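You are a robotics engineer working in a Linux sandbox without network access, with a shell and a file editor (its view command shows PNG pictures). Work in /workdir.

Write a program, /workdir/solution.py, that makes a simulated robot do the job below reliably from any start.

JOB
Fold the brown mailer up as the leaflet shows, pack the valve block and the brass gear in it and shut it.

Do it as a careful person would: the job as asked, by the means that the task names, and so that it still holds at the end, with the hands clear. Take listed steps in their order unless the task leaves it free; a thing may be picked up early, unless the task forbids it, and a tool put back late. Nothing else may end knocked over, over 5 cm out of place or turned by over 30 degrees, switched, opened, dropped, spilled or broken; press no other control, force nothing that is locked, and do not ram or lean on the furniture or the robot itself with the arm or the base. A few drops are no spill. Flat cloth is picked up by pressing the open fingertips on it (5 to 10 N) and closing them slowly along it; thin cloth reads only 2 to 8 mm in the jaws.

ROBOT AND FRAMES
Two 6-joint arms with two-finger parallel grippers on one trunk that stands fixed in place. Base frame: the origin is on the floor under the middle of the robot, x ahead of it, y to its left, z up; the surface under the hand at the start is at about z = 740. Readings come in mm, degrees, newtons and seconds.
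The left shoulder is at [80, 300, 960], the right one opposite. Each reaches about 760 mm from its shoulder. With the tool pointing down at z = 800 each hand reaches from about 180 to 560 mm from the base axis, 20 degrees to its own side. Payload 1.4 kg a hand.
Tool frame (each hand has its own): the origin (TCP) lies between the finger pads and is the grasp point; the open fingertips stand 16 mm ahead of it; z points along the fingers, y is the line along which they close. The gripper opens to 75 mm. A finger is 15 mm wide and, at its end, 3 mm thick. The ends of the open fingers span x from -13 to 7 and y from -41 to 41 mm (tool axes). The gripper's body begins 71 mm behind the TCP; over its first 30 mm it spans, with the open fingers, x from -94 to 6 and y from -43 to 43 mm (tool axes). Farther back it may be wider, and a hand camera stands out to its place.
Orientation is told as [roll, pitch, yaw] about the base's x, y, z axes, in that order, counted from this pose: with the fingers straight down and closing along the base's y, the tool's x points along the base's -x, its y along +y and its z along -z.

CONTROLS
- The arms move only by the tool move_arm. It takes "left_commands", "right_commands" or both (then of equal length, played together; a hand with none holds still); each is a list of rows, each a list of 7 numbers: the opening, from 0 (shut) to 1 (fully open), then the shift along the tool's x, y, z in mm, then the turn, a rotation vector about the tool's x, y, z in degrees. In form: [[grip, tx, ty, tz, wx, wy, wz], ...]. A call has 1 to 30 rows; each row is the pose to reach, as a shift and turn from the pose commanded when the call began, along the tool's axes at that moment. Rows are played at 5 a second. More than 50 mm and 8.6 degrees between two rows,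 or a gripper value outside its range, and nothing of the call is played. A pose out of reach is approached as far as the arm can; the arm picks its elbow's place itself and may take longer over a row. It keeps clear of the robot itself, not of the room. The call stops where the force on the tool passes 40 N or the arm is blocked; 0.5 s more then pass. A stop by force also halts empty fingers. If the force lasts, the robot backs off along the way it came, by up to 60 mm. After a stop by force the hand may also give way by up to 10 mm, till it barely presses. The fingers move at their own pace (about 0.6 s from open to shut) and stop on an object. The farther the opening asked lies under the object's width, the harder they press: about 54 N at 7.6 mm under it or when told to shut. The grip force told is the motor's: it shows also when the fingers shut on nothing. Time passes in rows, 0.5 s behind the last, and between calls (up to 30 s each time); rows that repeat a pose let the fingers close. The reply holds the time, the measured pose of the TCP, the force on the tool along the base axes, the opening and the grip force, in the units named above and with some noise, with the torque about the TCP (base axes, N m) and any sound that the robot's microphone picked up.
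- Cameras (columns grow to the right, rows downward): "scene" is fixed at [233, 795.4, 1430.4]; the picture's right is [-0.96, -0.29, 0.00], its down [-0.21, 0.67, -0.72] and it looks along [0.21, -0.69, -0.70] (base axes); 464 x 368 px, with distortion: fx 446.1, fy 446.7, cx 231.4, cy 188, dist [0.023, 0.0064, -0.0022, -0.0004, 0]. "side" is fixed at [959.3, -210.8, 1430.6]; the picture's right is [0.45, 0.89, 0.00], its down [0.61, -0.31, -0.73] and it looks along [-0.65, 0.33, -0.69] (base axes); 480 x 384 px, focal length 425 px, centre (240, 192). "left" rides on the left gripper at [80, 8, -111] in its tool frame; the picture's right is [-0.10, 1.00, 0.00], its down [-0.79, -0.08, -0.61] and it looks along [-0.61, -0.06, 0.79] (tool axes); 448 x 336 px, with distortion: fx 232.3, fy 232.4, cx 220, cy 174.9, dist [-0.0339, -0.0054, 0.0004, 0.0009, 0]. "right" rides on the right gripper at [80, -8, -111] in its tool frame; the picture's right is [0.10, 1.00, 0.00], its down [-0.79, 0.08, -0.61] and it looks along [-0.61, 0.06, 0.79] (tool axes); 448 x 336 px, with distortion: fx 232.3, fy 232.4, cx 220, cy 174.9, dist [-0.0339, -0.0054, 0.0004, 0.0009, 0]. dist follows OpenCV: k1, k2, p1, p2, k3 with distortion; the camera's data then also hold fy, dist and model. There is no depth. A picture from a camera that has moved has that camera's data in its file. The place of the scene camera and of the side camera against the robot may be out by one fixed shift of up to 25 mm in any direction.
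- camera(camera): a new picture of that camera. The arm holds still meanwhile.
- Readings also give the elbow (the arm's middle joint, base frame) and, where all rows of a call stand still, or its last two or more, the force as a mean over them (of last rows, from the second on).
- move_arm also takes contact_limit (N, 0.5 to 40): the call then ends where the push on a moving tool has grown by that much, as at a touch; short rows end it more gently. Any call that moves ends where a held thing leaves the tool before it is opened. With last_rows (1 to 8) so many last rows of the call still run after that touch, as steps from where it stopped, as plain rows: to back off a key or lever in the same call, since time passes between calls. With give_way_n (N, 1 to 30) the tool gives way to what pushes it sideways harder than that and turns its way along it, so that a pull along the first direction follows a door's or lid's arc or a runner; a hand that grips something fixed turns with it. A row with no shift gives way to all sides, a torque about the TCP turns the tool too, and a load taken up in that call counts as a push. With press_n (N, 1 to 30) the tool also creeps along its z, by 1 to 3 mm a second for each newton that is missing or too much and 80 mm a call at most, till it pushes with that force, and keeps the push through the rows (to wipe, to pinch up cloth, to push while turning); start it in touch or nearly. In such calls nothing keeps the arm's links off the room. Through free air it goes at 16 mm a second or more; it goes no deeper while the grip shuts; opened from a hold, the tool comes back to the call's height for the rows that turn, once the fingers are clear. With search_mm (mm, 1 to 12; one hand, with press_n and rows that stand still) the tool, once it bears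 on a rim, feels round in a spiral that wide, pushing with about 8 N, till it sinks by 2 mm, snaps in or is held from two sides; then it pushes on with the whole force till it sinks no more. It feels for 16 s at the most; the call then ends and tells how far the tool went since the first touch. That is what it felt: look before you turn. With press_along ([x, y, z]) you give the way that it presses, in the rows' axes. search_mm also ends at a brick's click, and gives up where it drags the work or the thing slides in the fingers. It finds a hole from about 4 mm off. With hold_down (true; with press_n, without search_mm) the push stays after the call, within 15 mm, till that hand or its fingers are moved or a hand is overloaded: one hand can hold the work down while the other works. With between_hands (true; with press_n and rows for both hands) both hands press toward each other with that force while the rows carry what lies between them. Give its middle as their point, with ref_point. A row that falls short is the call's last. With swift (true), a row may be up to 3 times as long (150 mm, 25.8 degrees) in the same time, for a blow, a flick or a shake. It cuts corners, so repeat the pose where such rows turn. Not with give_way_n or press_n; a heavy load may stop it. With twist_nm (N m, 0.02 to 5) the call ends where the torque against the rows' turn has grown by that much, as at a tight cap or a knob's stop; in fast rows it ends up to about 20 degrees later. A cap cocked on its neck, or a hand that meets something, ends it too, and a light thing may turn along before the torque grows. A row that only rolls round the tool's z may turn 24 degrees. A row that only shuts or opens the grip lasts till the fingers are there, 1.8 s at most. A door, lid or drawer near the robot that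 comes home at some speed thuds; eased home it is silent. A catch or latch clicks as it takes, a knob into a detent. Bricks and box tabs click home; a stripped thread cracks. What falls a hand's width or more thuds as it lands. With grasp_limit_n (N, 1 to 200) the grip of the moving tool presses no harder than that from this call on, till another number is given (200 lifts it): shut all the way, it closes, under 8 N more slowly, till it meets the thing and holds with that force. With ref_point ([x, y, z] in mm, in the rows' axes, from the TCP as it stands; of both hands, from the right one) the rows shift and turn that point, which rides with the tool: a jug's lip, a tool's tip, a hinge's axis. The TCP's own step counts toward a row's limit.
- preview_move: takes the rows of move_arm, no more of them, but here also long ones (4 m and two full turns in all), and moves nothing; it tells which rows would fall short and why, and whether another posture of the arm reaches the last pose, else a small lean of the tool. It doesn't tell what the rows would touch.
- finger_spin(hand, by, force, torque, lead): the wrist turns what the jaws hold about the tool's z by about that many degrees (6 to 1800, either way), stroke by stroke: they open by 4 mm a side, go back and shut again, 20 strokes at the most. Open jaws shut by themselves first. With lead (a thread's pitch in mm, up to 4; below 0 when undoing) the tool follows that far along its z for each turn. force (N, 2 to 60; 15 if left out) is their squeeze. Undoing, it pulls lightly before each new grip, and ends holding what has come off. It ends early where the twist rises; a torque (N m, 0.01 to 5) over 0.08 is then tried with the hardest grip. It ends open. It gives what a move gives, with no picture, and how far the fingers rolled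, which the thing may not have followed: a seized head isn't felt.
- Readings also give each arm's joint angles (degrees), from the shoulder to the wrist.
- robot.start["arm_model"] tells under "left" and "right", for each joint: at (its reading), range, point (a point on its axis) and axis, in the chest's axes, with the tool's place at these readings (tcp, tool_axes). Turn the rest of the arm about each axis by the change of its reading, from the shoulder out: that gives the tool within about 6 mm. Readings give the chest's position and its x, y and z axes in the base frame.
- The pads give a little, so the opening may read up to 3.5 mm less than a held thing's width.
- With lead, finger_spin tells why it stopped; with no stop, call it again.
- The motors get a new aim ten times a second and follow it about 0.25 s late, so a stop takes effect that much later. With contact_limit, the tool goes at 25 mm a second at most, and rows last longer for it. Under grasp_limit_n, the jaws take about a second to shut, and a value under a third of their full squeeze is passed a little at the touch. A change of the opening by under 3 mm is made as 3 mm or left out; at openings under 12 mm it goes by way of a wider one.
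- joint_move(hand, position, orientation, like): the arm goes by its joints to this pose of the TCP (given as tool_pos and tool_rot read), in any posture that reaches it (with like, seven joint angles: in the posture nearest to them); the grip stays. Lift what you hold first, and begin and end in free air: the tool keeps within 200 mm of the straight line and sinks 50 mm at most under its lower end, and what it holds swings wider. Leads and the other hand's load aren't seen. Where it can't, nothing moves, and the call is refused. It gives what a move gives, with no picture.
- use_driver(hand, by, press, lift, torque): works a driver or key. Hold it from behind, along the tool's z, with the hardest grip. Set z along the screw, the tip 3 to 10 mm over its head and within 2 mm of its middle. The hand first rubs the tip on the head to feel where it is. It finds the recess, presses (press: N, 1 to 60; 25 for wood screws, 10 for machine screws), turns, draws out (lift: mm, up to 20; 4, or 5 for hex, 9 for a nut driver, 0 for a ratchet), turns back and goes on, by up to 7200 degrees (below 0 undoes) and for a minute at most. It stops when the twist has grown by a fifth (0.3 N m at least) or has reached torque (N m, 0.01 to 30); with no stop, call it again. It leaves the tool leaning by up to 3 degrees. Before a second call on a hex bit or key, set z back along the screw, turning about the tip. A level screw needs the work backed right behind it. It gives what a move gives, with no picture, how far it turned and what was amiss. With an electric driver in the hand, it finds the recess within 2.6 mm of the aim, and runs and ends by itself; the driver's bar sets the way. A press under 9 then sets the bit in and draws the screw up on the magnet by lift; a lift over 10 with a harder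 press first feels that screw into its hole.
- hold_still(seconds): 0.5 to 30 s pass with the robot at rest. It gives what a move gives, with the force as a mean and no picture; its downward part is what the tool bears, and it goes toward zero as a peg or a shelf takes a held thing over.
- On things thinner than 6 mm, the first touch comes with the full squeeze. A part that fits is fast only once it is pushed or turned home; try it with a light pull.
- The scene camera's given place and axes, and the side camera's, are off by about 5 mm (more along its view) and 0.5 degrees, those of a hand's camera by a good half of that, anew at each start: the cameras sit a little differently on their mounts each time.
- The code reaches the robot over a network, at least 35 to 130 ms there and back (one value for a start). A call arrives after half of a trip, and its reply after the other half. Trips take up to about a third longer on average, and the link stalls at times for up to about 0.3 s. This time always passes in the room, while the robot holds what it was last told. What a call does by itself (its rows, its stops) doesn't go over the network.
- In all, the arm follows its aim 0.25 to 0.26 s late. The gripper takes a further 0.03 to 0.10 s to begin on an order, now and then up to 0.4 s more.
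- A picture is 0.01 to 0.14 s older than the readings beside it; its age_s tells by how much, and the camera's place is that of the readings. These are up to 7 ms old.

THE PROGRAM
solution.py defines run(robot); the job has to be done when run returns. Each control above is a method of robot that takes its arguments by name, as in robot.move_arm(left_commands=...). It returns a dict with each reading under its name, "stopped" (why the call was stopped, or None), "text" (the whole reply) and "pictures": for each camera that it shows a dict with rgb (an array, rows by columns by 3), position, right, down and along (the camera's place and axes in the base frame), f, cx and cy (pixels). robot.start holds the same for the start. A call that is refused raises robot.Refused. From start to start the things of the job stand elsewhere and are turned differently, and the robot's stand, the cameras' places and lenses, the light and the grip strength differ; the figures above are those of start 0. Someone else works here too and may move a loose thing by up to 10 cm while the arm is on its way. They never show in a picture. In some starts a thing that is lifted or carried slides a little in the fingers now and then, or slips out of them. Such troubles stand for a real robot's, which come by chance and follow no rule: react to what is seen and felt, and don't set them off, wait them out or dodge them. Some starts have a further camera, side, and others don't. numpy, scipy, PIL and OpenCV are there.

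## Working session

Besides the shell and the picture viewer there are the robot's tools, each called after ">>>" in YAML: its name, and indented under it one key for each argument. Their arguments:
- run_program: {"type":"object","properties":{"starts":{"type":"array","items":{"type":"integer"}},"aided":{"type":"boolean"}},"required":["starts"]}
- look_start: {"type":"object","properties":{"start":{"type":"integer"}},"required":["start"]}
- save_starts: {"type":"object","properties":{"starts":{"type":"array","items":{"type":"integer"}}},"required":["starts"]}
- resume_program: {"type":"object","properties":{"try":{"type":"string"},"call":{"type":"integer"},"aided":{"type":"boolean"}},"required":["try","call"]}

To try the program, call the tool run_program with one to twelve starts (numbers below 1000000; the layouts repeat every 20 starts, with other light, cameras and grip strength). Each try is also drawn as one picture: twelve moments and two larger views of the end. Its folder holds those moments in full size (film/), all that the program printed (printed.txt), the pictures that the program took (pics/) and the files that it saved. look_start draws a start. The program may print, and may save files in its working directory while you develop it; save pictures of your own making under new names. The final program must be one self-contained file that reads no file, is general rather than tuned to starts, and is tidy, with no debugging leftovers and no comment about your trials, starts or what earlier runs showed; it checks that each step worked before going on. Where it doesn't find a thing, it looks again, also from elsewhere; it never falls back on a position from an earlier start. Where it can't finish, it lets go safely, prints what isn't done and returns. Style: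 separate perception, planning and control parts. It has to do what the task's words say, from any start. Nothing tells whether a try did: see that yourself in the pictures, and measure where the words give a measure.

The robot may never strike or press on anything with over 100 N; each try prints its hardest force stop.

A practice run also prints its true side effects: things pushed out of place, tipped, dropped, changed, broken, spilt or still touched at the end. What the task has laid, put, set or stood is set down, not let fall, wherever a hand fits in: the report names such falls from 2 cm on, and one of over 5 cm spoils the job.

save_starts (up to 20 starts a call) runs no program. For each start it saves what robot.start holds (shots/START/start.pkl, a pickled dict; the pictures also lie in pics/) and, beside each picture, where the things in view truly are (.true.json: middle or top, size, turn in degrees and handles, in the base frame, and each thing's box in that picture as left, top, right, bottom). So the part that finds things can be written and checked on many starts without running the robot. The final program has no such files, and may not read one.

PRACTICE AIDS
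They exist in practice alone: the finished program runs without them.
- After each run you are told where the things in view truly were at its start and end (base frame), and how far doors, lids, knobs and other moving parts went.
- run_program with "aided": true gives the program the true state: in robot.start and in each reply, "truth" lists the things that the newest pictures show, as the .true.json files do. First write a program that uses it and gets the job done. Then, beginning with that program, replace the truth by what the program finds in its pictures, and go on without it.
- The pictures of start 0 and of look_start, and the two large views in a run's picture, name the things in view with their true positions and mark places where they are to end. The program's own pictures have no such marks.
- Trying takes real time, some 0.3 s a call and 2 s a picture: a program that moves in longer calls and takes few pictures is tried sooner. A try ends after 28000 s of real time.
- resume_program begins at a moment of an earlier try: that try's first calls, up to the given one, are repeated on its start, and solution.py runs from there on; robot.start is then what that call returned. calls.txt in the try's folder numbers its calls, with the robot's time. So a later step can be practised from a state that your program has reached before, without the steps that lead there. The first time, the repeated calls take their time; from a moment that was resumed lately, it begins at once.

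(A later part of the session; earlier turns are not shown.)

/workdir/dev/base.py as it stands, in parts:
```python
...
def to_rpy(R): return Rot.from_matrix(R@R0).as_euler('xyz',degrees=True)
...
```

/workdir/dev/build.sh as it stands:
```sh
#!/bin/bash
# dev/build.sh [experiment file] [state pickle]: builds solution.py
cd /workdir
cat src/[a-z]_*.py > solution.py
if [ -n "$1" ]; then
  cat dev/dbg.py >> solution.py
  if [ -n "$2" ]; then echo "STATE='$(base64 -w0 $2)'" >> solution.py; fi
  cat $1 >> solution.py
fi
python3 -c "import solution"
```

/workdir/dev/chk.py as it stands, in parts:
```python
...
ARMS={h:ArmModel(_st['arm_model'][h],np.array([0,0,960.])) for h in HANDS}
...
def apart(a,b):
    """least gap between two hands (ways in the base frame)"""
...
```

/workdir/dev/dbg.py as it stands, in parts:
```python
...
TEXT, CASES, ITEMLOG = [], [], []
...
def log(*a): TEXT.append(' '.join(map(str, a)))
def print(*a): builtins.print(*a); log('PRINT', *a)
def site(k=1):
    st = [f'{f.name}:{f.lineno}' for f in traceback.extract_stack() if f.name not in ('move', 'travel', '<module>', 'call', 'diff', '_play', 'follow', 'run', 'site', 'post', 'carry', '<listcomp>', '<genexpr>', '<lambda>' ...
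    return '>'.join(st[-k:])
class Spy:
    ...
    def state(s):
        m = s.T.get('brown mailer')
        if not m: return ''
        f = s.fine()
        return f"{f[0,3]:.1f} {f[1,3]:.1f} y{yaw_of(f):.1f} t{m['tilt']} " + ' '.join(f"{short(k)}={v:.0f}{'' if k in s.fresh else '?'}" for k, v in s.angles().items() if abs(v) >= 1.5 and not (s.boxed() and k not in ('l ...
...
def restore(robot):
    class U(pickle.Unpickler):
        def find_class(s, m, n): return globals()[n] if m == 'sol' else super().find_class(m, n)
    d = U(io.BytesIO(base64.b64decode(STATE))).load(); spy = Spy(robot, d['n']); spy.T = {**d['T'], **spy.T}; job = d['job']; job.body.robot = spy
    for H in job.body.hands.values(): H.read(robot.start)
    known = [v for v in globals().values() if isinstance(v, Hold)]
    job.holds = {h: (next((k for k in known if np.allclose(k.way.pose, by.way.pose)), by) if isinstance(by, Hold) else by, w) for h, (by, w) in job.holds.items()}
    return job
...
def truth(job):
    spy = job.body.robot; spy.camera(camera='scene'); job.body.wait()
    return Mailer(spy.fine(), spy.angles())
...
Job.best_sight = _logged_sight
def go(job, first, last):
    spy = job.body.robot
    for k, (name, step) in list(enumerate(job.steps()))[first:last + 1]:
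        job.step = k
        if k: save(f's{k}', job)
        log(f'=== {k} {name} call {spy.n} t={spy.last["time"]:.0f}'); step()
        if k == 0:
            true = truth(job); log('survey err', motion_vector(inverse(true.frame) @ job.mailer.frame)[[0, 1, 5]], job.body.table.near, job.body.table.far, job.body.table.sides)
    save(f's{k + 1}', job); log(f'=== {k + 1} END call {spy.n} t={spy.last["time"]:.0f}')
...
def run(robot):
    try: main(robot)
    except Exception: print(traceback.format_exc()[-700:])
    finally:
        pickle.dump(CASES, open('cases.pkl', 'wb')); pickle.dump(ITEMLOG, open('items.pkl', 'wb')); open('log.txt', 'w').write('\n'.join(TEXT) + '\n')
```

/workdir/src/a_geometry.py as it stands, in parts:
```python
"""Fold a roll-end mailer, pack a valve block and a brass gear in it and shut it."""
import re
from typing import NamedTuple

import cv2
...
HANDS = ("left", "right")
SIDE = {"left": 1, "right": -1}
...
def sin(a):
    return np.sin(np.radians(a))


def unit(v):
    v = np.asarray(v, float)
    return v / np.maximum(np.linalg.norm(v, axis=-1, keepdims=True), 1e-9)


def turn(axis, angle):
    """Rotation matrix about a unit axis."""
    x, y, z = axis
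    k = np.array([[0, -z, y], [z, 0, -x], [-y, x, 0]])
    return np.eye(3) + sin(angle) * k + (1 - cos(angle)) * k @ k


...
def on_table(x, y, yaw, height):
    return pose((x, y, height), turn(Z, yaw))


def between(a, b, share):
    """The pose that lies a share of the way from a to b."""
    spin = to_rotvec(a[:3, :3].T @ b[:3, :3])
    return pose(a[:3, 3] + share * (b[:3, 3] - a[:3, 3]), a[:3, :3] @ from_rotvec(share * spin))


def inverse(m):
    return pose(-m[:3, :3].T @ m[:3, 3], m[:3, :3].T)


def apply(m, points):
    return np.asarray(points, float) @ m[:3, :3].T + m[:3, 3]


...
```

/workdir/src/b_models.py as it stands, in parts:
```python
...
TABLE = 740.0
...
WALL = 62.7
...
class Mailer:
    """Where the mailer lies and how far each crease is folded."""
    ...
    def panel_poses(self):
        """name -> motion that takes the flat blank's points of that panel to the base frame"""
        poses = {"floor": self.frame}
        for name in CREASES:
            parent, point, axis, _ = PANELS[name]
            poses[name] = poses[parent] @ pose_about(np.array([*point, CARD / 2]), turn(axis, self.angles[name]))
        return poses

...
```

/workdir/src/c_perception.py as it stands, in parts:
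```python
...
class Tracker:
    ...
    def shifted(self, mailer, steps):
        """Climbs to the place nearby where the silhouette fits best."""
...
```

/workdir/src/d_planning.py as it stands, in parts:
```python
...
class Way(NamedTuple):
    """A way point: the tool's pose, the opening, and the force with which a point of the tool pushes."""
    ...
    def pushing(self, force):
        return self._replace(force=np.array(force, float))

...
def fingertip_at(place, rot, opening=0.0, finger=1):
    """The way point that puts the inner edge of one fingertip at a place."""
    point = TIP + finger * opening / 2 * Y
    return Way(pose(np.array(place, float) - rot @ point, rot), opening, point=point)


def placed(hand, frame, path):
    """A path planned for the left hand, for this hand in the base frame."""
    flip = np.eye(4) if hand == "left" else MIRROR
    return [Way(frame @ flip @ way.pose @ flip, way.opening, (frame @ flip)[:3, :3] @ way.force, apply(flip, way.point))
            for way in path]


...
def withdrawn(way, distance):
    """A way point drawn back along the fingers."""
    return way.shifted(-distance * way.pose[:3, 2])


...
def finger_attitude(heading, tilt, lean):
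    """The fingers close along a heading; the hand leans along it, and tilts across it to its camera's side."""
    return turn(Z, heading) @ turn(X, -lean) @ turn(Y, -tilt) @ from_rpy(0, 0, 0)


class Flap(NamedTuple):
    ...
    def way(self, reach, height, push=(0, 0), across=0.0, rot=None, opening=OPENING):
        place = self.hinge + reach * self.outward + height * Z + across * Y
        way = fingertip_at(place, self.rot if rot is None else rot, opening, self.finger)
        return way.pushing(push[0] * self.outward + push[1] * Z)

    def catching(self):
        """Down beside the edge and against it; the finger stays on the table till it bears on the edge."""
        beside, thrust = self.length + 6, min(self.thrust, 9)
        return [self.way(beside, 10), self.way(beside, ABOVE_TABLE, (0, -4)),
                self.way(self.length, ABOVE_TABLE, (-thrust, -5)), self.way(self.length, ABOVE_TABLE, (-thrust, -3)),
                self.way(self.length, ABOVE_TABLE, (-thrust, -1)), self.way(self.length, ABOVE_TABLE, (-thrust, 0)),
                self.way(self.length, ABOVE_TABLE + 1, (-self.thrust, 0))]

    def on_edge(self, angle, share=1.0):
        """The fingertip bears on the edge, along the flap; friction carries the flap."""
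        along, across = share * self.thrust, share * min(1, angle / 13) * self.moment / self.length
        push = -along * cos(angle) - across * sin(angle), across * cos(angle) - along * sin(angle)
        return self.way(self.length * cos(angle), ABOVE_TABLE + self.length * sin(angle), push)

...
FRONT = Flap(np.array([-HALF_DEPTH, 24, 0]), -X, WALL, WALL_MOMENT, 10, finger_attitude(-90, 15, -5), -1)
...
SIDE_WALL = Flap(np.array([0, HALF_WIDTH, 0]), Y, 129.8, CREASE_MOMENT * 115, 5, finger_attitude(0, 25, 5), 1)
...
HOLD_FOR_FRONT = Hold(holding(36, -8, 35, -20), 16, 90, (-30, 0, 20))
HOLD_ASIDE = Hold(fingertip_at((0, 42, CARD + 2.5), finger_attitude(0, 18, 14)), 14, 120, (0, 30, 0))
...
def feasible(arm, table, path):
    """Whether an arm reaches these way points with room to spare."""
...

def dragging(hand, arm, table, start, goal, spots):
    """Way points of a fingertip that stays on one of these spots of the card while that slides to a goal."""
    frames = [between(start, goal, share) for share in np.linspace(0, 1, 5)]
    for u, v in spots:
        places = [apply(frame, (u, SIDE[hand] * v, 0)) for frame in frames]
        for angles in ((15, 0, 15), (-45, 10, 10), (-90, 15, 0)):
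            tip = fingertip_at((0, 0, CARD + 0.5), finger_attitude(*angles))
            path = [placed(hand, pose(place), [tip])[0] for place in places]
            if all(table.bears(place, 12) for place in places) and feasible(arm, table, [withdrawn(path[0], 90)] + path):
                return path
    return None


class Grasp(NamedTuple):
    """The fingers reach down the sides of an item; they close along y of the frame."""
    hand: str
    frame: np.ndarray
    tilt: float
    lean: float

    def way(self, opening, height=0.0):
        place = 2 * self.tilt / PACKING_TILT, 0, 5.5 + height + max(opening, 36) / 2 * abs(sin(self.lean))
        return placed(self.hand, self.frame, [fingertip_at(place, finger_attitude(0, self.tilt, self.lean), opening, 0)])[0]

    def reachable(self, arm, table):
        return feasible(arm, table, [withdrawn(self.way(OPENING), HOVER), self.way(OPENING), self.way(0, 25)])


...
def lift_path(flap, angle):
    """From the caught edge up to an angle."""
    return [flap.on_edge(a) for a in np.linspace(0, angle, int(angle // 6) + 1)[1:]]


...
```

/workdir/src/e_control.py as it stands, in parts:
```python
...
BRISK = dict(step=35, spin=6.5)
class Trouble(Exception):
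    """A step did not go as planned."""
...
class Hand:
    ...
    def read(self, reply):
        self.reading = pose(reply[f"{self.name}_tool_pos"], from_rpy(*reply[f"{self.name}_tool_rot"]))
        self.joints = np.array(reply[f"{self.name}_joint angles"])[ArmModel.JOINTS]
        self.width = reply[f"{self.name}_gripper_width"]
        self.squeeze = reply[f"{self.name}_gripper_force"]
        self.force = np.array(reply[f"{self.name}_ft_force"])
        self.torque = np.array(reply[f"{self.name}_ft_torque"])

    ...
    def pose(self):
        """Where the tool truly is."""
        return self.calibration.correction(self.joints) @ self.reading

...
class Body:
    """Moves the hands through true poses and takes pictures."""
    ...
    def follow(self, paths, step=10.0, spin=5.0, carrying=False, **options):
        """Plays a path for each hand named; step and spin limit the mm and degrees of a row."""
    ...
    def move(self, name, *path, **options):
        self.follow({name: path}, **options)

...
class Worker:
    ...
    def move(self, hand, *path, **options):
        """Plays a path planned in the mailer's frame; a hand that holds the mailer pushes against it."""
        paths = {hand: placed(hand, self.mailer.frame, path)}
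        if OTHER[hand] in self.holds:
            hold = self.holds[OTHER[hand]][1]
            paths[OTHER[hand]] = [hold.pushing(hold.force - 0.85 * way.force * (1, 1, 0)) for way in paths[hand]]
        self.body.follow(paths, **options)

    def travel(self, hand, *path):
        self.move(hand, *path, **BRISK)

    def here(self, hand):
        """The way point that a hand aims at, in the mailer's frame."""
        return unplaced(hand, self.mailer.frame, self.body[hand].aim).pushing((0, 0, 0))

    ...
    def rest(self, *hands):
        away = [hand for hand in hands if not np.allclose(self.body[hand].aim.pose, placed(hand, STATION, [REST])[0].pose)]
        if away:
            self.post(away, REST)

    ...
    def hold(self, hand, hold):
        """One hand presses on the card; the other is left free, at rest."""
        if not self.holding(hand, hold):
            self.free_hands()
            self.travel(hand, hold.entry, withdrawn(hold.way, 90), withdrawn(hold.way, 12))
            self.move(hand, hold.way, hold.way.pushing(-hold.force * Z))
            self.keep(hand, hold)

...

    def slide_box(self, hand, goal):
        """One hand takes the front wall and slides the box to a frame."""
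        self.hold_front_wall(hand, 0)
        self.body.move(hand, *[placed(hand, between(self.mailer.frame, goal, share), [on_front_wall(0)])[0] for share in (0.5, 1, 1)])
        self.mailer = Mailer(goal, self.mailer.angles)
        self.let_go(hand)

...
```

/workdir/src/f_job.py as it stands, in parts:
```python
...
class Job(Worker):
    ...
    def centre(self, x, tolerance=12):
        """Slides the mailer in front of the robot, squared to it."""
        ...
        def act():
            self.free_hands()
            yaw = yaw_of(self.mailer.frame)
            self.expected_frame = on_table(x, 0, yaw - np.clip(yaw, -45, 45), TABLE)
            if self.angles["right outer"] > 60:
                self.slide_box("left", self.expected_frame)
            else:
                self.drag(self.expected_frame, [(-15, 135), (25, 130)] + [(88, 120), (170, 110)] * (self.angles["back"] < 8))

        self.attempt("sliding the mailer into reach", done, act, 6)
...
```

```bash
cd /workdir && python3 - <<'EOF'
p='dev/dbg.py'; s=open(p).read()
s=s.replace("def go(job, first, last):","""TRACE, JOB = [], []
_play0 = Body._play
def _traced(body, rows, **o):
    aims = rows[-1]
    try: _play0(body, rows, **o)
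    finally:
        frame = JOB[0].mailer.frame if JOB and JOB[0].mailer else np.eye(4); I = inverse(frame); r = lambda v: ','.join(f'{x:.0f}' for x in v); q = lambda v: ','.join(f'{x:.1f}' for x in v)
        TRACE.append(f'{body.robot.n} {site()} ' + ' | '.join(f"{h[0]} at={r(apply(I @ w.pose, w.point))} err={q(apply(I @ body[h].pose, w.point) - apply(I @ w.pose, w.point))} ff={r(w.force @ frame[:3, :3])} P={r(body[h].push(w.point) @ frame[:3, :3])} F={np.linalg.norm(body[h].force):.0f} w={body[h].width:.0f}" for h, w in aims.items()))
        if TEXT and TEXT[-1].startswith(f'  ~{body.robot.n} '): TRACE[-1] += ' >> ' + ' '.join(TEXT[-1].split()[4:])
Body._play = _traced
def go(job, first, last):
    JOB[:] = [job]""")
s=s.replace("'_play',","'_play', '_traced',").replace("open('log.txt', 'w')","open('trace.txt', 'w').write('\\n'.join(TRACE) + '\\n'); open('log.txt', 'w')")
open(p,'w').write(s)
EOF
cat > dev/x1.py <<'EOF'
TRUTH = True
def drag(self, goal, spots, down=8, side=5.5):
    lines = {hand: dragging(hand, self.body[hand].model, self.body.table, self.mailer.frame, goal, spots) for hand in HANDS}
    log('att', {h: to_rpy(l[0].pose[:3, :3]) for h, l in lines.items()})
    self.body.follow({hand: [withdrawn(line[0], 90), withdrawn(line[0], 12)] for hand, line in lines.items()}, **BRISK)
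    paths = {}
    for hand, line in lines.items():
        way_to_go = line[-1].pose[:3, 3] - line[0].pose[:3, 3]
        push = side * way_to_go / max(np.linalg.norm(way_to_go), 5) - down * Z
        paths[hand] = ([line[0], line[0].pushing(-down * Z)] + [way.pushing(push) for way in line]
                       + [line[-1].pushing(push), line[-1], line[-1].shifted(10 * Z)])
    for k in range(len(paths['left'])): self.body.follow({h: p[k:k + 1] for h, p in paths.items()})
    self.body.follow({hand: [withdrawn(line[-1], 100)] for hand, line in lines.items()}, **BRISK)
def main(robot):
    job = restore(robot); JOB[:] = [job]; job.step = 2; job.mailer = truth(job)
    spots = [(-15, 135), (25, 130), (88, 120), (170, 110)]
    for goal, down, side in (((289, 0, 0), 8, 5.5), ((289, 0, 0), 14, 5.5), ((271, 70, 27), 14, 5.5), ((289, 0, 0), 14, 5.5), ((299, 0, 0), 14, 5.5), ((289, 0, 0), 14, 5.5), ((289, 0, 5), 14, 5.5)):
        drag(job, on_table(*goal, TABLE), spots, down, side); job.mailer = truth(job); print(goal, job.body.robot.state())
EOF
grep "=== 2" runs/080_start13/log.txt; dev/build.sh dev/x1.py runs/080_start13/s2.pkl
```

```text
=== 2 back wall call 79 t=122
```

>>> resume_program:
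  try: "080_start13"
  call: 79
  aided: true

```text
start 13: the program ran to its end; ended at 234 s after 100 calls; force stops 0; side effects: none; picture: runs/081_start13/film.png
truly, at the start (base frame, mm): brown mailer middle [271.0, 70.0, 741.0], turned -63.0 degrees; valve block middle [439.0, 318.0, 748.0], turned 10.0 degrees; brown mailer inside top [274.0, 72.0, 743.0], turned -63.0 degrees; brass gear middle [524.0, -304.0, 748.0], turned -5.0 degrees; brown mailer left inner wall middle [181.0, 248.0, 741.0], turned to 0.0 degrees (shut 90.0, open 0.0); brown mailer left wall top middle [197.0, 217.0, 741.0], turned to 0.0 degrees (shut 90.0, open 0.0); brown mailer left back ear middle [294.0, 216.0, 741.0], turned to 0.0 degrees (shut 90.0, open 0.0); brown mailer left lid wing middle [377.0, 247.0, 741.0], turned to 0.0 degrees (shut 90.0, open 0.0); brown mailer left outer wall middle [212.0, 186.0, 741.0], turned to -0.0 degrees (shut 90.0, open 0.0); brown mailer right inner wall middle [360.0, -108.0, 741.0], turned to 0.0 degrees (shut 90.0, open 0.0); brown mailer left front ear middle [139.0, 138.0, 741.0], turned to -0.0 degrees (shut 90.0, open 0.0)
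truly, at the end (base frame, mm): brown mailer middle [290.0, 10.0, 742.0], turned -84.0 degrees; valve block middle [431.0, 397.0, 748.0], turned 0.0 degrees; brown mailer inside top [294.0, 11.0, 743.0], turned -84.0 degrees; brass gear middle [426.0, -395.0, 748.0], turned -20.0 degrees; brown mailer left wall top middle [272.0, 174.0, 742.0], turned to 0.4 degrees (shut 90.0, open 0.0); brown mailer right wall top middle [308.0, -154.0, 742.0], turned to 0.3 degrees (shut 90.0, open 0.0); brown mailer left outer wall middle [276.0, 139.0, 741.0], turned to -0.0 degrees (shut 90.0, open 0.0); brown mailer right inner wall middle [311.0, -188.0, 742.0], turned to -0.0 degrees (shut 90.0, open 0.0); brown mailer left inner wall middle [268.0, 208.0, 742.0], turned to -0.0 degrees (shut 90.0, open 0.0); brown mailer right outer wall middle [304.0, -119.0, 741.0], turned to -0.0 degrees (shut 90.0, open 0.0); brown mailer right front ear middle [217.0, -119.0, 742.0], turned to 0.0 degrees (shut 90.0, open 0.0); brown mailer left front ear middle [191.0, 120.0, 742.0], turned to 0.0 degrees (shut 90.0, open 0.0); brown mailer left back ear middle [363.0, 139.0, 742.0], turned to 0.0 degrees (shut 90.0, open 0.0); brown mailer right back ear middle [389.0, -100.0, 742.0], turned to 0.0 degrees (shut 90.0, open 0.0); brown mailer front wall middle [203.0, 1.0, 742.0], turned to 0.0 degrees (shut 90.0, open 0.0); brown mailer back wall middle [377.0, 20.0, 741.0], turned to -0.0 degrees (shut 90.0, open 0.0)
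truly, parts that move: brown mailer left inner wall turns from 90 (shut) to 0 (open) degrees: 0 at the start, 0 to 0 on the way, -0 at the end; brown mailer left wall top turns from 90 (shut) to 0 (open) degrees: 0 at the start, 0 to 0.4 on the way, 0.4 at the end; brown mailer left back ear turns from 90 (shut) to 0 (open) degrees: 0 at the start, 0 to 0 on the way, 0 at the end; brown mailer left lid wing turns from 90 (shut) to 0 (open) degrees: 0 at the start, 0 to 0.1 on the way, 0 at the end; brown mailer left outer wall turns from 90 (shut) to 0 (open) degrees: -0 at the start, -0 to -0 on the way, -0 at the end; brown mailer right inner wall turns from 90 (shut) to 0 (open) degrees: 0 at the start, 0 to 0 on the way, -0 at the end; brown mailer left front ear turns from 90 (shut) to 0 (open) degrees: -0 at the start, -0 to -0 on the way, 0 at the end; brown mailer lid turns from 90 (shut) to 0 (open) degrees: -0 at the start, -0 to -0 on the way, -0 at the end
(289, 0, 0) 239.2 11.8 y23.0 t0 
(289, 0, 0) 265.8 4.2 y11.2 t0 
(271, 70, 27) 271.2 52.6 y20.4 t0 
(289, 0, 0) 281.3 19.0 y9.1 t0 
(299, 0, 0) 290.0 12.0 y6.3 t0 
(289, 0, 0) 290.0 11.6 y6.5 t0 
(289, 0, 5) 289.8 10.0 y6.1 t0
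```

```bash
cd /workdir && d=$(ls -d runs/* | tail -1); grep '^att' $d/log.txt | head -2; cut -d' ' -f1,3- $d/trace.txt | sed 's/ w=0//g' | head -24
```

```text
att {'left': array([ -0., -15., -90.]), 'right': array([10.2, -9.8, 43.2])}
att {'left': array([-10.2,  -9.8, -43.2]), 'right': array([10.2, -9.8, 43.2])}
82 l at=26,133,15 err=-3.1,7.5,-1.7 ff=0,0,0 P=-1,-1,-1 F=1 | r at=-16,-138,15 err=-3.0,-3.2,0.7 ff=0,0,0 P=0,0,-1 F=1
83 l at=25,130,4 err=-1.2,3.9,-0.9 ff=0,0,0 P=0,-1,-6 F=7 | r at=-15,-135,4 err=-0.5,-1.3,-0.1 ff=0,0,0 P=1,0,-2 F=2
84 l at=25,130,4 err=-1.4,4.4,-1.4 ff=0,0,-8 P=-0,-2,-22 F=24 | r at=-15,-135,4 err=-1.1,-1.4,-2.6 ff=0,0,-8 P=0,2,-17 F=17 >> 
85 l at=25,130,4 err=-0.6,2.8,-0.9 ff=2,-5,-8 P=5,-5,-16 F=17 | r at=-15,-135,4 err=-6.0,-4.2,-4.1 ff=-5,-3,-8 P=-4,-0,-18 F=19 >> 
86 l at=36,109,4 err=13.8,-18.8,2.0 ff=2,-5,-8 P=1,-2,-2 F=3 | r at=-34,-150,4 err=4.0,2.3,-3.2 ff=-5,-3,-8 P=-6,-3,-14 F=16 >> x=267 y=62
87 l at=47,85,4 err=17.6,-22.5,2.6 ff=2,-5,-8 P=0,-3,-1 F=3 | r at=-53,-163,4 err=2.0,3.3,-2.6 ff=-5,-3,-8 P=-6,-4,-12 F=14 >> x=259 y=45 yaw=25
88 l at=57,60,4 err=16.8,-23.3,1.8 ff=2,-5,-8 P=0,-1,-1 F=3 | r at=-72,-175,4 err=0.8,2.2,-2.3 ff=-5,-3,-8 P=-6,-3,-11 F=13 >> x=251 y=28
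89 l at=66,34,4 err=13.8,-21.7,1.1 ff=2,-5,-8 P=1,-2,-2 F=4 | r at=-89,-185,4 err=-0.1,1.9,-2.1 ff=-5,-3,-8 P=-5,-3,-12 F=13 >> x=243 y=14 yaw=23
90 l at=66,34,4 err=13.1,-21.0,0.9 ff=2,-5,-8 P=1,-2,-1 F=3 | r at=-89,-185,4 err=-0.6,1.6,-1.9 ff=-5,-3,-8 P=-5,-3,-11 F=12
91 l at=66,34,4 err=7.1,-10.1,-0.4 ff=0,0,0 P=-1,0,-2 F=3 | r at=-89,-185,4 err=2.0,1.8,0.4 ff=0,0,0 P=-1,-1,2 F=2 >> x=240 y=12
92 l at=66,34,14 err=0.6,-0.5,-1.6 ff=0,0,0 P=-0,0,3 F=3 | r at=-89,-185,14 err=2.5,1.9,0.2 ff=0,0,0 P=-0,-1,2 F=3
93 l at=77,57,100 err=7.3,-3.5,-1.2 ff=0,0,0 P=0,1,1 F=1 | r at=-100,-206,100 err=5.3,4.7,-0.3 ff=0,0,0 P=0,-1,1 F=2
96 l at=89,123,15 err=-2.0,6.5,-1.8 ff=0,0,0 P=-0,-0,-1 F=1 | r at=-16,-138,15 err=-4.7,0.9,0.8 ff=0,0,0 P=0,0,-1 F=1
97 l at=88,120,3 err=1.3,4.0,-0.8 ff=0,0,0 P=0,-2,-4 F=4 | r at=-15,-135,4 err=-0.4,-0.6,0.3 ff=0,0,0 P=0,1,-2 F=2
98 l at=88,120,3 err=1.4,4.9,-2.5 ff=0,0,-14 P=-2,-3,-23 F=24 | r at=-15,-135,4 err=-1.0,-1.7,-2.5 ff=0,0,-14 P=-1,3,-24 F=25 >> 
99 l at=88,120,3 err=2.5,3.2,-2.1 ff=4,-4,-14 P=0,-4,-19 F=19 | r at=-15,-135,4 err=-5.5,-4.3,-4.0 ff=-3,-4,-14 P=-4,-1,-26 F=27 >> 
100 l at=110,103,3 err=-9.7,13.5,-1.7 ff=4,-4,-14 P=7,-5,-14 F=15 | r at=-18,-140,4 err=-2.0,-0.6,-3.2 ff=-3,-4,-14 P=-3,-5,-22 F=22 >> 
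101 l at=131,85,3 err=-12.2,16.9,-1.9 ff=4,-4,-14 P=8,-5,-15 F=17 | r at=-21,-144,4 err=-1.4,0.8,-3.0 ff=-3,-4,-14 P=-4,-3,-20 F=21 >> x=247 y=10 yaw=20
102 l at=151,66,3 err=-14.5,19.6,-2.7 ff=4,-4,-14 P=9,-7,-16 F=20 | r at=-23,-147,4 err=-0.7,0.6,-2.9 ff=-3,-4,-14 P=-4,-4,-19 F=20 >> x=254 y=8 yaw=17
103 l at=169,46,3 err=-13.4,19.9,-2.2 ff=4,-4,-14 P=8,-8,-16 F=20 | r at=-25,-149,4 err=-0.9,-1.2,-2.8 ff=-3,-4,-14 P=-6,-5,-19 F=20 >> x=263 y=5 yaw=13
104 l at=169,46,3 err=-13.3,19.9,-2.4 ff=4,-4,-14 P=7,-7,-16 F=19 | r at=-25,-149,4 err=-0.9,-1.2,-2.8 ff=-3,-4,-14 P=-6,-4,-18 F=19 >> 
105 l at=169,46,3 err=-5.1,9.1,-1.2 ff=0,0,0 P=-1,0,-2 F=2 | r at=-25,-149,4 err=4.0,1.1,0.3 ff=0,0,0 P=1,-1,0 F=2 >> x=266
106 l at=169,46,13 err=2.8,3.0,-1.3 ff=0,0,0 P=-0,0,2 F=2 | r at=-25,-149,14 err=-0.8,-1.0,-1.6 ff=0,0,0 P=-0,-2,3 F=3 >> yaw=11
107 l at=178,68,100 err=5.7,-1.2,-1.3 ff=0,0,0 P=0,1,1 F=2 | r at=-35,-171,100 err=6.1,0.9,-1.3 ff=0,0,0 P=-0,-1,2 F=2
```

```bash
cd /workdir && python3 - <<'EOF'
p='src/d_planning.py'; s=open(p).read()
old=s[s.index("def dragging("):s.index("class Grasp(")]
new='''def sliding(hand, arm, table, mailer, goal):
    """Shut fingers go into the notch between back ear and wing, and take the blank along to a goal.

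    They lean ahead, so that their tips brush lightly over the table.
    """
    back = Mailer(np.eye(4), mailer.angles).panel_poses()["back"]
    dip = min(WALL * sin(mailer.angles["back"]), 9) + 1
    mouth, seat, clear = (apply(back, (u, SIDE[hand] * (v + dip), 0)) - dip * Z for u, v in ((128, 124), (121, 100), (123, 110)))
    line = [apply(between(mailer.frame, goal, share), seat) for share in (0, 0.25, 0.5, 0.75, 1, 1, 1)]
    places = [apply(mailer.frame, mouth) + height * Z for height in (90, 20, 8, 0)] + line
    places += [line[-1] + 2 * Z, apply(goal, clear) + 10 * Z, apply(goal, mouth) + 90 * Z]
    for ahead, angles in product((14, 7, 0), ((-90, 10, 0), (-90, 10, -10), (-65, 15, -18), (-45, 25, -25))):
        rot = turn(unit(np.cross(Z, line[-1] - line[0])), ahead) @ placed(hand, np.eye(4), [Way(pose(rot=finger_attitude(*angles)), 0)])[0].pose[:3, :3]
        path = [fingertip_at(place + np.abs(rot[2, :2]) @ (5.5, 3) * Z, rot) for place in places]
        if feasible(arm, table, path):
            return path
    return None


'''
s=s.replace(old,new); open(p,'w').write(s)
p='src/a_geometry.py'; s=open(p).read()
s=s.replace("import re\n","import re\nfrom itertools import product\n"); open(p,'w').write(s)
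p='src/e_control.py'; s=open(p).read()
old=s[s.index("    def drag(self"):s.index("    def slide_box(")]
new='''    def slide_blank(self, goal):
        paths = {hand: sliding(hand, self.body[hand].model, self.body.table, self.mailer, goal) for hand in HANDS}
        if None in paths.values():
            raise Trouble("the hands can't reach the mailer")
        for part, pace in ((slice(2), BRISK), (slice(2, -1), dict(step=7)), (slice(-1, None), BRISK)):
            self.body.follow({hand: path[part] for hand, path in paths.items()}, **pace)

'''
s=s.replace(old,new); open(p,'w').write(s)
p='src/f_job.py'; s=open(p).read()
s=s.replace('''            if self.angles["right outer"] > 60:
                self.slide_box("left", self.expected_frame)
            else:
                self.drag(self.expected_frame, [(-15, 135), (25, 130)] + [(88, 120), (170, 110)] * (self.angles["back"] < 8))
''','''            if self.angles["front"] > 65:
                self.slide_box("left", self.expected_frame)
            else:
                self.slide_blank(self.expected_frame)
'''); open(p,'w').write(s)
EOF
cat > dev/lay.py <<'EOF'
LAY={}
for r in "0 344,93,-69|412,461|374,-187; 1 341,-38,-72|483,294|524,-240; 2 318,-28,-102|434,268|431,-402; 3 256,134,-90|368,377|369,-213; 4 257,134,-85|409,345|310,-195; 5 380,133,-96|459,413|537,-122; 6 320,-43,-105|473,177|479,-339; 7 358,-96,-86|484,236|585,-321; 8 285,58,-87|407,328|493,-237; 9 295,-116,-63|427,144|444,-345; 10 377,-39,-95|492,306|624,-239; 11 317,17,-108|514,364|395,-353; 12 424,66,-86|588,263|579,-185; 13 271,70,-63|439,318|524,-304; 14 300,126,-103|460,272|510,-121; 15 385,164,-119|617,371|583,-223; 16 248,-48,-125|316,233|354,-356; 17 379,4,-98|484,325|558,-288; 18 430,82,-82|481,479|488,-265; 19 403,180,-122|593,418|548,-106".split(';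 '):
    k,r=r.split(); m,b,g=[[float(v) for v in p.split(',')] for p in r.split('|')]; LAY[int(k)]=(on_table(m[0],m[1],m[2]+90,TABLE),b,g)
EOF
python3 - <<'EOF'
exec(open('/workdir/dev/chk.py').read()); exec(open('/workdir/dev/lay.py').read())
for k,(F,b,g) in LAY.items():
    P={h:sliding(h,ARMS[h],None,Mailer(F),on_table(289 if k in(3,9,13,16) else 338,0,0,TABLE)) for h in HANDS}
    print(k,[None if p is None else to_rpy(p[0].pose[:3,:3]).round() for p in P.values()], min(apart(a,b)[0] for a,b in list(zip(*P.values()))[3:9:2]) if None not in P.values() else '')
for x0,x1 in ((289,362),(338,412),(338,362),(412,355)):
    P={h:sliding(h,ARMS[h],None,Mailer(on_table(x0,0,0,TABLE),{'back':35}),on_table(x1,0,0,TABLE)) for h in HANDS}
    print([None if p is None else to_rpy(p[0].pose[:3,:3]).round() for p in P.values()])
    for w in P['left'][:5]: print('  ',clear(w.pose,0,Mailer(on_table(x0,0,0,TABLE),{'back':35,'left back ear':28})))
EOF
```

```text
0 [array([ -4.,   3., -90.]), array([-14., -23.,  93.])] 16.0
1 [array([-14., -12., -87.]), array([-14., -12.,  93.])] 14.0
2 [array([ -0., -24., -90.]), array([ 9.,  1., 89.])] 18.0
3 [array([ -3.,   4., -90.]), array([  4., -24.,  89.])] 19.0
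4 [array([ -7.,   2., -89.]), array([  7., -22.,  88.])] 19.0
5 [array([  6.,   3., -90.]), array([ -4., -24.,  91.])] 18.0
6 [array([  1., -24., -90.]), array([ 8.,  2., 89.])] 17.0
7 [array([  2., -24., -91.]), array([-4.,  3., 90.])] 18.0
8 [array([ -9.,   0., -89.]), array([  9., -21.,  88.])] 18.0
9 [array([ -9., -21., -88.]), array([-9.,  1., 91.])] 15.0
10 [array([ 10., -20., -93.]), array([-7.,  2., 91.])] 16.0
11 [array([  3., -24., -91.]), array([ 4., -6., 90.])] 16.0
12 [array([ 10.,  -0., -91.]), array([-11., -19.,  93.])] 15.0
13 [array([ -8.,   2., -89.]), array([ -2., -24.,  90.])] 17.0
14 [array([ -3.,   4., -90.]), array([  8., -22.,  88.])] 17.0
15 [array([  9.,   1., -91.]), array([  2., -24.,  89.])] 16.0
16 [array([ -1., -24., -90.]), array([11., -1., 89.])] 17.0
17 [array([ 14., -13., -93.]), array([-13.,  -4.,  92.])] 12.0
18 [array([  9.,   1., -91.]), array([-21., -19.,  95.])] 12.0
19 [array([ 10.,   0., -91.]), array([  1., -24.,  90.])] 17.0
[array([ -4., -10., -89.]), array([  4., -10.,  89.])]
   {}
   {}
   {'lw': '3@a'}
   {'lw': '1@a'}
   {'back': '3@a', 'lid': '5@a', 'lbe': '1@A', 'lw': '-3@a'}
[array([  5.,  -9., -67.]), array([-5., -9., 67.])]
   {}
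   {}
   {'lw': '2@a'}
   {'lw': '-0@a'}
   {'back': '2@A', 'lbe': '-0@A', 'lw': '-3@a'}
[array([ -4., -10., -89.]), array([  4., -10.,  89.])]
   {}
   {}
   {'lw': '3@a'}
   {'lw': '1@a'}
   {'back': '3@a', 'lid': '5@a', 'lbe': '1@A', 'lw': '-3@a'}
[array([ 14., -10., -92.]), array([-14., -10.,  92.])]
   {}
   {}
   {'lw': '6@a'}
   {'lw': '4@a'}
   {'back': '3@a', 'lbe': '-2@A', 'lw': '-1@a'}
```

```bash
cd /workdir && sed -i 's/product((14, 7, 0), ((-90, 10, 0), (-90, 10, -10), (-65, 15, -18), (-45, 25, -25)))/product((15, 7, 0), ((-90, 16, 0), (-90, 16, -10), (-65, 20, -18), (-45, 25, -25)))/' src/d_planning.py && cat > dev/x1.py <<'EOF'
TRUTH = True
def main(robot):
    job = restore(robot); JOB[:] = [job]; job.step = 2; job.mailer = truth(job)
    for goal in ((289, 0, 0), (289, 0, 0), (250, -50, -35), (289, 0, 0), (299, 0, 0), (289, 0, 0), (289, 0, 5), (280, 150, -10), (289, 0, 0)):
        job.slide_blank(on_table(*goal, TABLE)); job.mailer = truth(job); print(goal, job.body.robot.state())
EOF
dev/build.sh dev/x1.py runs/080_start13/s2.pkl
```

```text
(no output)
```

>>> resume_program:
  try: "080_start13"
  call: 79
  aided: true

```text
start 13: the program ran to its end; ended at 222 s after 51 calls; force stops 0; side effects: none; picture: runs/082_start13/film.png
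truly, at the start (base frame, mm): brown mailer middle [271.0, 70.0, 741.0], turned -63.0 degrees; valve block middle [439.0, 318.0, 748.0], turned 10.0 degrees; brown mailer inside top [274.0, 72.0, 743.0], turned -63.0 degrees; brass gear middle [524.0, -304.0, 748.0], turned -5.0 degrees; brown mailer left inner wall middle [181.0, 248.0, 741.0], turned to 0.0 degrees (shut 90.0, open 0.0); brown mailer left wall top middle [197.0, 217.0, 741.0], turned to 0.0 degrees (shut 90.0, open 0.0); brown mailer left back ear middle [294.0, 216.0, 741.0], turned to 0.0 degrees (shut 90.0, open 0.0); brown mailer left lid wing middle [377.0, 247.0, 741.0], turned to 0.0 degrees (shut 90.0, open 0.0); brown mailer left outer wall middle [212.0, 186.0, 741.0], turned to -0.0 degrees (shut 90.0, open 0.0); brown mailer right inner wall middle [360.0, -108.0, 741.0], turned to 0.0 degrees (shut 90.0, open 0.0); brown mailer left front ear middle [139.0, 138.0, 741.0], turned to -0.0 degrees (shut 90.0, open 0.0)
truly, at the end (base frame, mm): brown mailer middle [286.0, 8.0, 742.0], turned -91.0 degrees; valve block middle [431.0, 397.0, 748.0], turned 0.0 degrees; brown mailer inside top [290.0, 8.0, 743.0], turned -91.0 degrees; brass gear middle [426.0, -395.0, 748.0], turned -20.0 degrees; brown mailer left back ear middle [376.0, 126.0, 742.0], turned to 0.6 degrees (shut 90.0, open 0.0); brown mailer left lid wing middle [464.0, 114.0, 742.0], turned to 0.0 degrees (shut 90.0, open 0.0); brown mailer right lid wing middle [458.0, -106.0, 742.0], turned to 0.0 degrees (shut 90.0, open 0.0); brown mailer right back ear middle [370.0, -114.0, 742.0], turned to 1.0 degrees (shut 90.0, open 0.0); brown mailer back wall middle [374.0, 6.0, 742.0], turned to -0.0 degrees (shut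 90.0, open 0.0); brown mailer left outer wall middle [289.0, 138.0, 742.0], turned to -0.0 degrees (shut 90.0, open 0.0); brown mailer lid middle [461.0, 4.0, 742.0], turned to 0.0 degrees (shut 90.0, open 0.0); brown mailer left wall top middle [290.0, 173.0, 742.0], turned to 0.1 degrees (shut 90.0, open 0.0); brown mailer right outer wall middle [283.0, -122.0, 742.0], turned to 0.0 degrees (shut 90.0, open 0.0); brown mailer right wall top middle [282.0, -157.0, 742.0], turned to 0.2 degrees (shut 90.0, open 0.0); brown mailer right inner wall middle [281.0, -191.0, 742.0], turned to 0.2 degrees (shut 90.0, open 0.0); brown mailer left inner wall middle [291.0, 207.0, 742.0], turned to 0.0 degrees (shut 90.0, open 0.0)
truly, parts that move: brown mailer left inner wall turns from 90 (shut) to 0 (open) degrees: 0 at the start, 0 to 0 on the way, 0 at the end; brown mailer left wall top turns from 90 (shut) to 0 (open) degrees: 0 at the start, 0 to 0.1 on the way, 0.1 at the end; brown mailer left back ear turns from 90 (shut) to 0 (open) degrees: 0 at the start, 0 to 0.6 on the way, 0.6 at the end; brown mailer left lid wing turns from 90 (shut) to 0 (open) degrees: 0 at the start, 0 to 0.4 on the way, 0 at the end; brown mailer left outer wall turns from 90 (shut) to 0 (open) degrees: -0 at the start, -0 to 0.2 on the way, -0 at the end; brown mailer right inner wall turns from 90 (shut) to 0 (open) degrees: 0 at the start, 0 to 0.2 on the way, 0.2 at the end; brown mailer left front ear turns from 90 (shut) to 0 (open) degrees: -0 at the start, -0 to 0.4 on the way, 0.4 at the end; brown mailer lid turns from 90 (shut) to 0 (open) degrees: -0 at the start, -0 to 0.2 on the way, 0 at the end
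(289, 0, 0) 291.1 4.4 y1.2 t0 
(289, 0, 0) 290.4 1.3 y0.9 t0 
(250, -50, -35) 257.0 -47.1 y-31.8 t0 
(289, 0, 0) 289.9 -4.7 y-1.2 t0 
(299, 0, 0) 296.6 -5.6 y1.5 t0 
(289, 0, 0) 293.9 -3.4 y0.6 t0 
(289, 0, 5) 302.4 -12.1 y5.5 t0 
(280, 150, -10) 273.4 117.0 y-5.0 t0 
(289, 0, 0) 286.4 8.1 y-1.4 t0
```

```bash
cd /workdir && d=$(ls -d runs/* | tail -1); grep EXTRA $d/log.txt | head -3; grep -B7 "SEE9 \|SEE21 " runs/080_start17/log.txt | cut -c1-150;  grep -B8 "SEE14 " runs/080_start13/log.txt | cut -c1-150
```

```text
  ~235 lift_edge:1390 F=3,24 w=74,0 
  ~236 lift_edge:1391 F=2,25 w=74,0 
  ~237 rest:1313 F=2,25 w=0,0 
  ~238 look_from:1624 F=4,23 w=0,0 
  ~240 look_from:1624 F=4,25 w=0,0 
  ~242 rest:1313 F=3,25 w=0,0 
  ~244 wait:1269 F=4,23 w=0,0 
#244 t=440 SEE9 344.4 11.4 y-1.5 t0 B=35 lbe=28 | err [-2.2  1.1 -0. ] L:-4/0 a=0.58 1s
--
  ~427 act:1880 F=2,12 w=23,3 L=-1
  ~428 let_go:1335 F=2,2 w=23,36 rbe=89
#439 t=882 SEE20 364.8 8.8 y-0.6 t0 F=91? B=91? lfe=90 lbe=90 lo=90 lr=88 li=92 lw=-2 rfe=90 rbe=89 | err [ 0.  -0.3  0. ] lbe:81/90 lr:80/88 li:110/9
=== 9 right side call 439 t=882
  ~441 hold_side:1491 F=13,2 w=9,0 y=15
  ~443 lift_edge:1389 F=14,3 w=9,75 x=366
  ~446 lift_edge:1391 F=15,2 w=9,75 
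#454 t=920 SEE21 365.8 14.4 y0.1 t0 F=91 B=91 lfe=90 lbe=90 lo=90 lr=88 li=92 lw=-2 rfe=90 rbe=88 | err [ 0.3 -0.9  0.2] lr:81/88 li:88/92 rr:-10/1 a=
  ~285 lift_edge:1389 F=7,26 w=75,0 
  ~286 lift_edge:1390 F=4,23 w=75,0 
  ~287 lift_edge:1391 F=1,22 w=75,0 
  ~288 rest:1313 F=2,22 w=0,0 
  ~289 look_from:1624 F=5,23 w=0,0 
  ~291 look_from:1624 F=4,22 w=0,0 
  ~293 rest:1313 F=4,22 w=0,0 
  ~295 wait:1269 F=3,22 w=0,0 
#295 t=549 SEE14 338.8 9.0 y1.8 t0 F=5 B=33 lbe=28 | err [-0.9  1.1 -0.2]  a=0.65 1s
```

```bash
cd /workdir
cat > dev/x2.py <<'EOF'
TRUTH = True
def trial(job, hand, flap, name, angle):
    job.travel(hand, flap.way(flap.length + 6, 60), flap.way(flap.length + 6, 20))
    out = []
    job.move(hand, *flap.catching(), *lift_path(flap, angle), step=4); out.append(job.body.robot.angles()[name])
    for k in range(2):
        job.move(hand, *[flap.on_edge(angle)] * 4); out.append(job.body.robot.angles()[name])
    job.move(hand, flap.on_edge(3, .6), flap.on_edge(3, 0), flap.on_edge(3, 0).shifted(10 * flap.outward + 10 * Z))
    job.travel(hand, job.here(hand).shifted(60 * Z)); job.rest(hand)
    job.mailer = truth(job); log('TRIAL', name, flap.thrust, np.array(out), job.body.robot.state())
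def main(robot):
    job = restore(robot); JOB[:] = [job]; job.step = 3; job.mailer = truth(job)
    for thrust in (10, 10, 10, 13, 13, 13, 16, 16):
        job.centre(368, 14); job.hold('right', HOLD_FOR_FRONT); job.mailer = truth(job)
        trial(job, 'left', FRONT._replace(thrust=thrust), 'front', 12)
    for thrust in (5, 5, 5, 8, 8, 8):
        job.hold('left', HOLD_ASIDE); job.mailer = truth(job)
        trial(job, 'right', SIDE_WALL._replace(thrust=thrust), 'right outer', 14)
EOF
dev/build.sh dev/x2.py runs/080_start17/s3.pkl
```

```text
(no output)
```

>>> resume_program:
  try: "080_start17"
  call: 213
  aided: true

```text
start 17: the program ran to its end; ended at 702 s after 197 calls; force stops 0; side effects: mailer is still touched; picture: runs/083_start17/film.png
truly, at the start (base frame, mm): brown mailer middle [379.0, 4.0, 741.0], turned -98.0 degrees; valve block middle [484.0, 325.0, 748.0], turned -75.0 degrees; brown mailer inside top [383.0, 3.0, 743.0], turned -98.0 degrees; brass gear middle [558.0, -288.0, 748.0], turned 89.0 degrees; brown mailer right inner wall middle [351.0, -194.0, 741.0], turned to 0.0 degrees (shut 90.0, open 0.0); brown mailer left inner wall middle [406.0, 201.0, 741.0], turned to 0.0 degrees (shut 90.0, open 0.0); brown mailer right wall top middle [356.0, -160.0, 741.0], turned to 0.0 degrees (shut 90.0, open 0.0); brown mailer left wall top middle [402.0, 167.0, 741.0], turned to 0.0 degrees (shut 90.0, open 0.0); brown mailer right outer wall middle [360.0, -125.0, 741.0], turned to -0.0 degrees (shut 90.0, open 0.0); brown mailer right front ear middle [276.0, -103.0, 741.0], turned to -0.0 degrees (shut 90.0, open 0.0); brown mailer left front ear middle [310.0, 135.0, 741.0], turned to -0.0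 degrees (shut 90.0, open 0.0)
truly, at the end (base frame, mm): brown mailer middle [358.0, 10.0, 741.0], turned -91.0 degrees; valve block middle [428.0, 396.0, 748.0], turned 0.0 degrees; brown mailer inside top [362.0, 10.0, 743.0], turned -91.0 degrees; brass gear middle [424.0, -396.0, 748.0], turned 73.0 degrees; brown mailer left outer wall middle [359.0, 140.0, 742.0], turned to 0.0 degrees (shut 90.0, open 0.0); brown mailer front wall middle [271.0, 11.0, 750.0], turned to 15.2 degrees (shut 90.0, open 0.0); brown mailer back wall middle [440.0, 10.0, 760.0], turned to 34.8 degrees (shut 90.0, open 0.0); brown mailer left back ear middle [434.0, 127.0, 768.0], turned to 27.9 degrees (shut 90.0, open 0.0); brown mailer left front ear middle [273.0, 131.0, 749.0], turned to 0.0 degrees (shut 90.0, open 0.0); brown mailer left wall top middle [359.0, 175.0, 742.0], turned to 0.2 degrees (shut 90.0, open 0.0); brown mailer left inner wall middle [360.0, 210.0, 742.0], turned to -0.0 degrees (shut 90.0, open 0.0); brown mailer lid middle [511.0, 9.0, 809.0], turned to 0.1 degrees (shut 90.0, open 0.0); brown mailer right outer wall middle [357.0, -120.0, 742.0], turned to 0.7 degrees (shut 90.0, open 0.0); brown mailer left lid wing middle [513.0, 119.0, 809.0], turned to -0.0 degrees (shut 90.0, open 0.0); brown mailer right front ear middle [271.0, -109.0, 749.0], turned to 0.0 degrees (shut 90.0, open 0.0); brown mailer right back ear middle [438.0, -110.0, 759.0], turned to 0.0 degrees (shut 90.0, open 0.0)
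truly, parts that move: brown mailer right inner wall turns from 90 (shut) to 0 (open) degrees: 0 at the start, 0 to 10.4 on the way, 1.3 at the end; brown mailer left inner wall turns from 90 (shut) to 0 (open) degrees: 0 at the start, 0 to 0 on the way, -0 at the end; brown mailer right wall top turns from 90 (shut) to 0 (open) degrees: 0 at the start, 0 to 10.7 on the way, 1.2 at the end; brown mailer left wall top turns from 90 (shut) to 0 (open) degrees: 0 at the start, 0 to 0.2 on the way, 0.2 at the end; brown mailer right outer wall turns from 90 (shut) to 0 (open) degrees: -0 at the start, -0 to 8.1 on the way, 0.7 at the end; brown mailer right front ear turns from 90 (shut) to 0 (open) degrees: -0 at the start, -0 to -0 on the way, 0 at the end; brown mailer left front ear turns from 90 (shut) to 0 (open) degrees: -0 at the start, -0 to -0 on the way, 0 at the end; brown mailer left outer wall turns from 90 (shut) to 0 (open) degrees: -0 at the start, -0 to -0 on the way, 0 at the end
```

```bash
cd /workdir && d=$(ls -d runs/* | tail -1); grep 'EXTRA\|TRIAL' $d/log.txt; n=$(grep -n "flap.catching(), \*lift_path(flap, angle), step=4); out" solution.py | cut -d: -f1); grep "trial:$n " $d/trace.txt | cut -d' ' -f1,3-
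```

```text
TRIAL front 10 [0.3 0.3 0.3] 351.0 11.4 y-1.7 t0 B=35 lbe=28
TRIAL front 10 [14. 14. 14.] 357.2 10.0 y-1.1 t0 B=35 lbe=28
TRIAL front 10 [16.1 16.6 16.7] 357.2 10.0 y-1.1 t0 F=5 B=35 lbe=28
TRIAL front 13 [20.1 20.6 20.7] 357.2 10.2 y-1.1 t0 F=8 B=35 lbe=28
TRIAL front 13 [23.9 24.  24.1] 357.2 10.4 y-1.3 t0 F=10 B=35 lbe=28
TRIAL front 13 [26.9 27.1 27.2] 356.8 10.6 y-1.3 t0 F=12 B=35 lbe=28
TRIAL front 16 [29.2 29.3 29.4] 356.8 10.8 y-1.1 t0 F=14 B=35 lbe=28
TRIAL front 16 [31.7 31.8 31.9] 356.8 11.0 y-1.1 t0 F=15 B=35 lbe=28
TRIAL right outer 5 [6.4 6.5 6.5] 356.8 11.0 y-1.1 t0 F=15 B=35 lbe=28
TRIAL right outer 5 [7.3 7.4 7.4] 356.8 11.0 y-1.1 t0 F=15 B=35 lbe=28
TRIAL right outer 5 [8.1 8.1 8.1] 356.8 11.0 y-1.1 t0 F=15 B=35 lbe=28
TRIAL right outer 8 [5.3 5.4 5.4] 357.4 10.4 y-0.8 t0 F=15 B=35 lbe=28
TRIAL right outer 8 [4.6 4.6 4.6] 357.8 10.6 y-0.6 t0 F=15 B=35 lbe=28
TRIAL right outer 8 [5.8 5.8 5.8] 357.8 10.4 y-0.6 t0 F=15 B=35 lbe=28
237 l at=-118,24,15 err=14.1,2.1,4.1 ff=11,-0,3 P=2,1,3 F=4 w=74 | r at=36,7,5 err=-8.7,-9.7,-10.0 ff=-9,0,-16 P=-10,8,-28 F=33 w=0 >> 
266 l at=-118,24,15 err=5.6,4.3,1.5 ff=11,0,3 P=12,-0,5 F=12 w=75 | r at=36,8,5 err=-7.8,-8.2,-9.9 ff=-9,-0,-16 P=-14,4,-26 F=31 w=0 >> F=14
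277 l at=-118,24,15 err=6.3,4.5,3.2 ff=11,-0,3 P=10,-1,5 F=11 w=75 | r at=37,7,5 err=-8.1,-7.5,-9.9 ff=-9,-0,-16 P=-11,7,-25 F=30 w=0 >> F=16
288 l at=-118,24,15 err=8.6,3.3,3.5 ff=14,0,3 P=14,-1,4 F=14 w=75 | r at=37,7,5 err=-9.5,-6.8,-9.9 ff=-12,0,-16 P=-17,5,-26 F=33 w=0 >> F=20
299 l at=-118,24,15 err=10.1,4.1,3.4 ff=14,-0,3 P=12,-2,2 F=12 w=75 | r at=37,7,5 err=-9.7,-6.6,-9.9 ff=-12,0,-16 P=-18,4,-27 F=35 w=0 >> F=24
310 l at=-118,24,15 err=11.2,4.8,4.3 ff=14,0,3 P=12,-2,2 F=13 w=75 | r at=37,7,5 err=-9.6,-6.7,-10.3 ff=-12,-0,-16 P=-13,7,-26 F=33 w=0 >> F=27
321 l at=-118,24,15 err=13.7,3.5,4.3 ff=17,0,2 P=14,-1,-0 F=14 w=75 | r at=37,7,5 err=-10.7,-6.3,-10.1 ff=-14,0,-16 P=-15,7,-27 F=35 w=0 >> F=29
332 l at=-118,24,15 err=15.3,4.0,5.1 ff=17,0,2 P=15,-2,-2 F=15 w=75 | r at=37,6,5 err=-11.2,-6.1,-9.7 ff=-14,-0,-16 P=-19,5,-25 F=34 w=0 >> F=32
348 r at=0,-224,33 err=-2.2,1.9,-1.1 ff=0,5,0 P=2,5,2 F=6 w=75 | l at=0,42,6 err=-4.8,2.0,-3.6 ff=0,-4,-14 P=2,-8,-25 F=26 w=0 >> ro=6 rr=7 ri=7
359 r at=0,-224,33 err=-2.0,2.5,-1.0 ff=-0,5,0 P=0,4,1 F=4 w=75 | l at=-0,42,6 err=-4.8,1.6,-3.8 ff=0,-4,-14 P=1,-8,-24 F=24 w=0 >> ro=7 rr=8 ri=7
370 r at=0,-224,33 err=-1.7,2.2,-1.1 ff=-0,5,0 P=0,4,3 F=5 w=75 | l at=-0,42,6 err=-4.6,1.5,-4.0 ff=0,-4,-14 P=2,-8,-25 F=26 w=0 >> ro=8 rr=7 ri=6
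381 r at=0,-224,33 err=-3.3,3.6,-1.6 ff=-0,8,-0 P=1,6,1 F=6 w=75 | l at=-0,42,6 err=-4.2,-0.2,-3.5 ff=0,-7,-14 P=3,-9,-23 F=25 w=0 >> ro=5 rr=10 ri=10
392 r at=-0,-224,33 err=-3.7,4.4,-1.2 ff=-0,8,-0 P=1,6,2 F=6 w=75 | l at=-0,43,6 err=-3.8,0.1,-3.6 ff=0,-7,-14 P=4,-9,-24 F=26 w=0 >> ro=5 rr=11 ri=10
403 r at=-0,-224,33 err=-3.9,4.0,-1.3 ff=0,8,-0 P=2,6,1 F=6 w=75 | l at=-1,42,6 err=-3.8,-0.4,-3.5 ff=-0,-7,-14 P=1,-9,-23 F=24 w=0 >> ro=6 rr=10 ri=9
```

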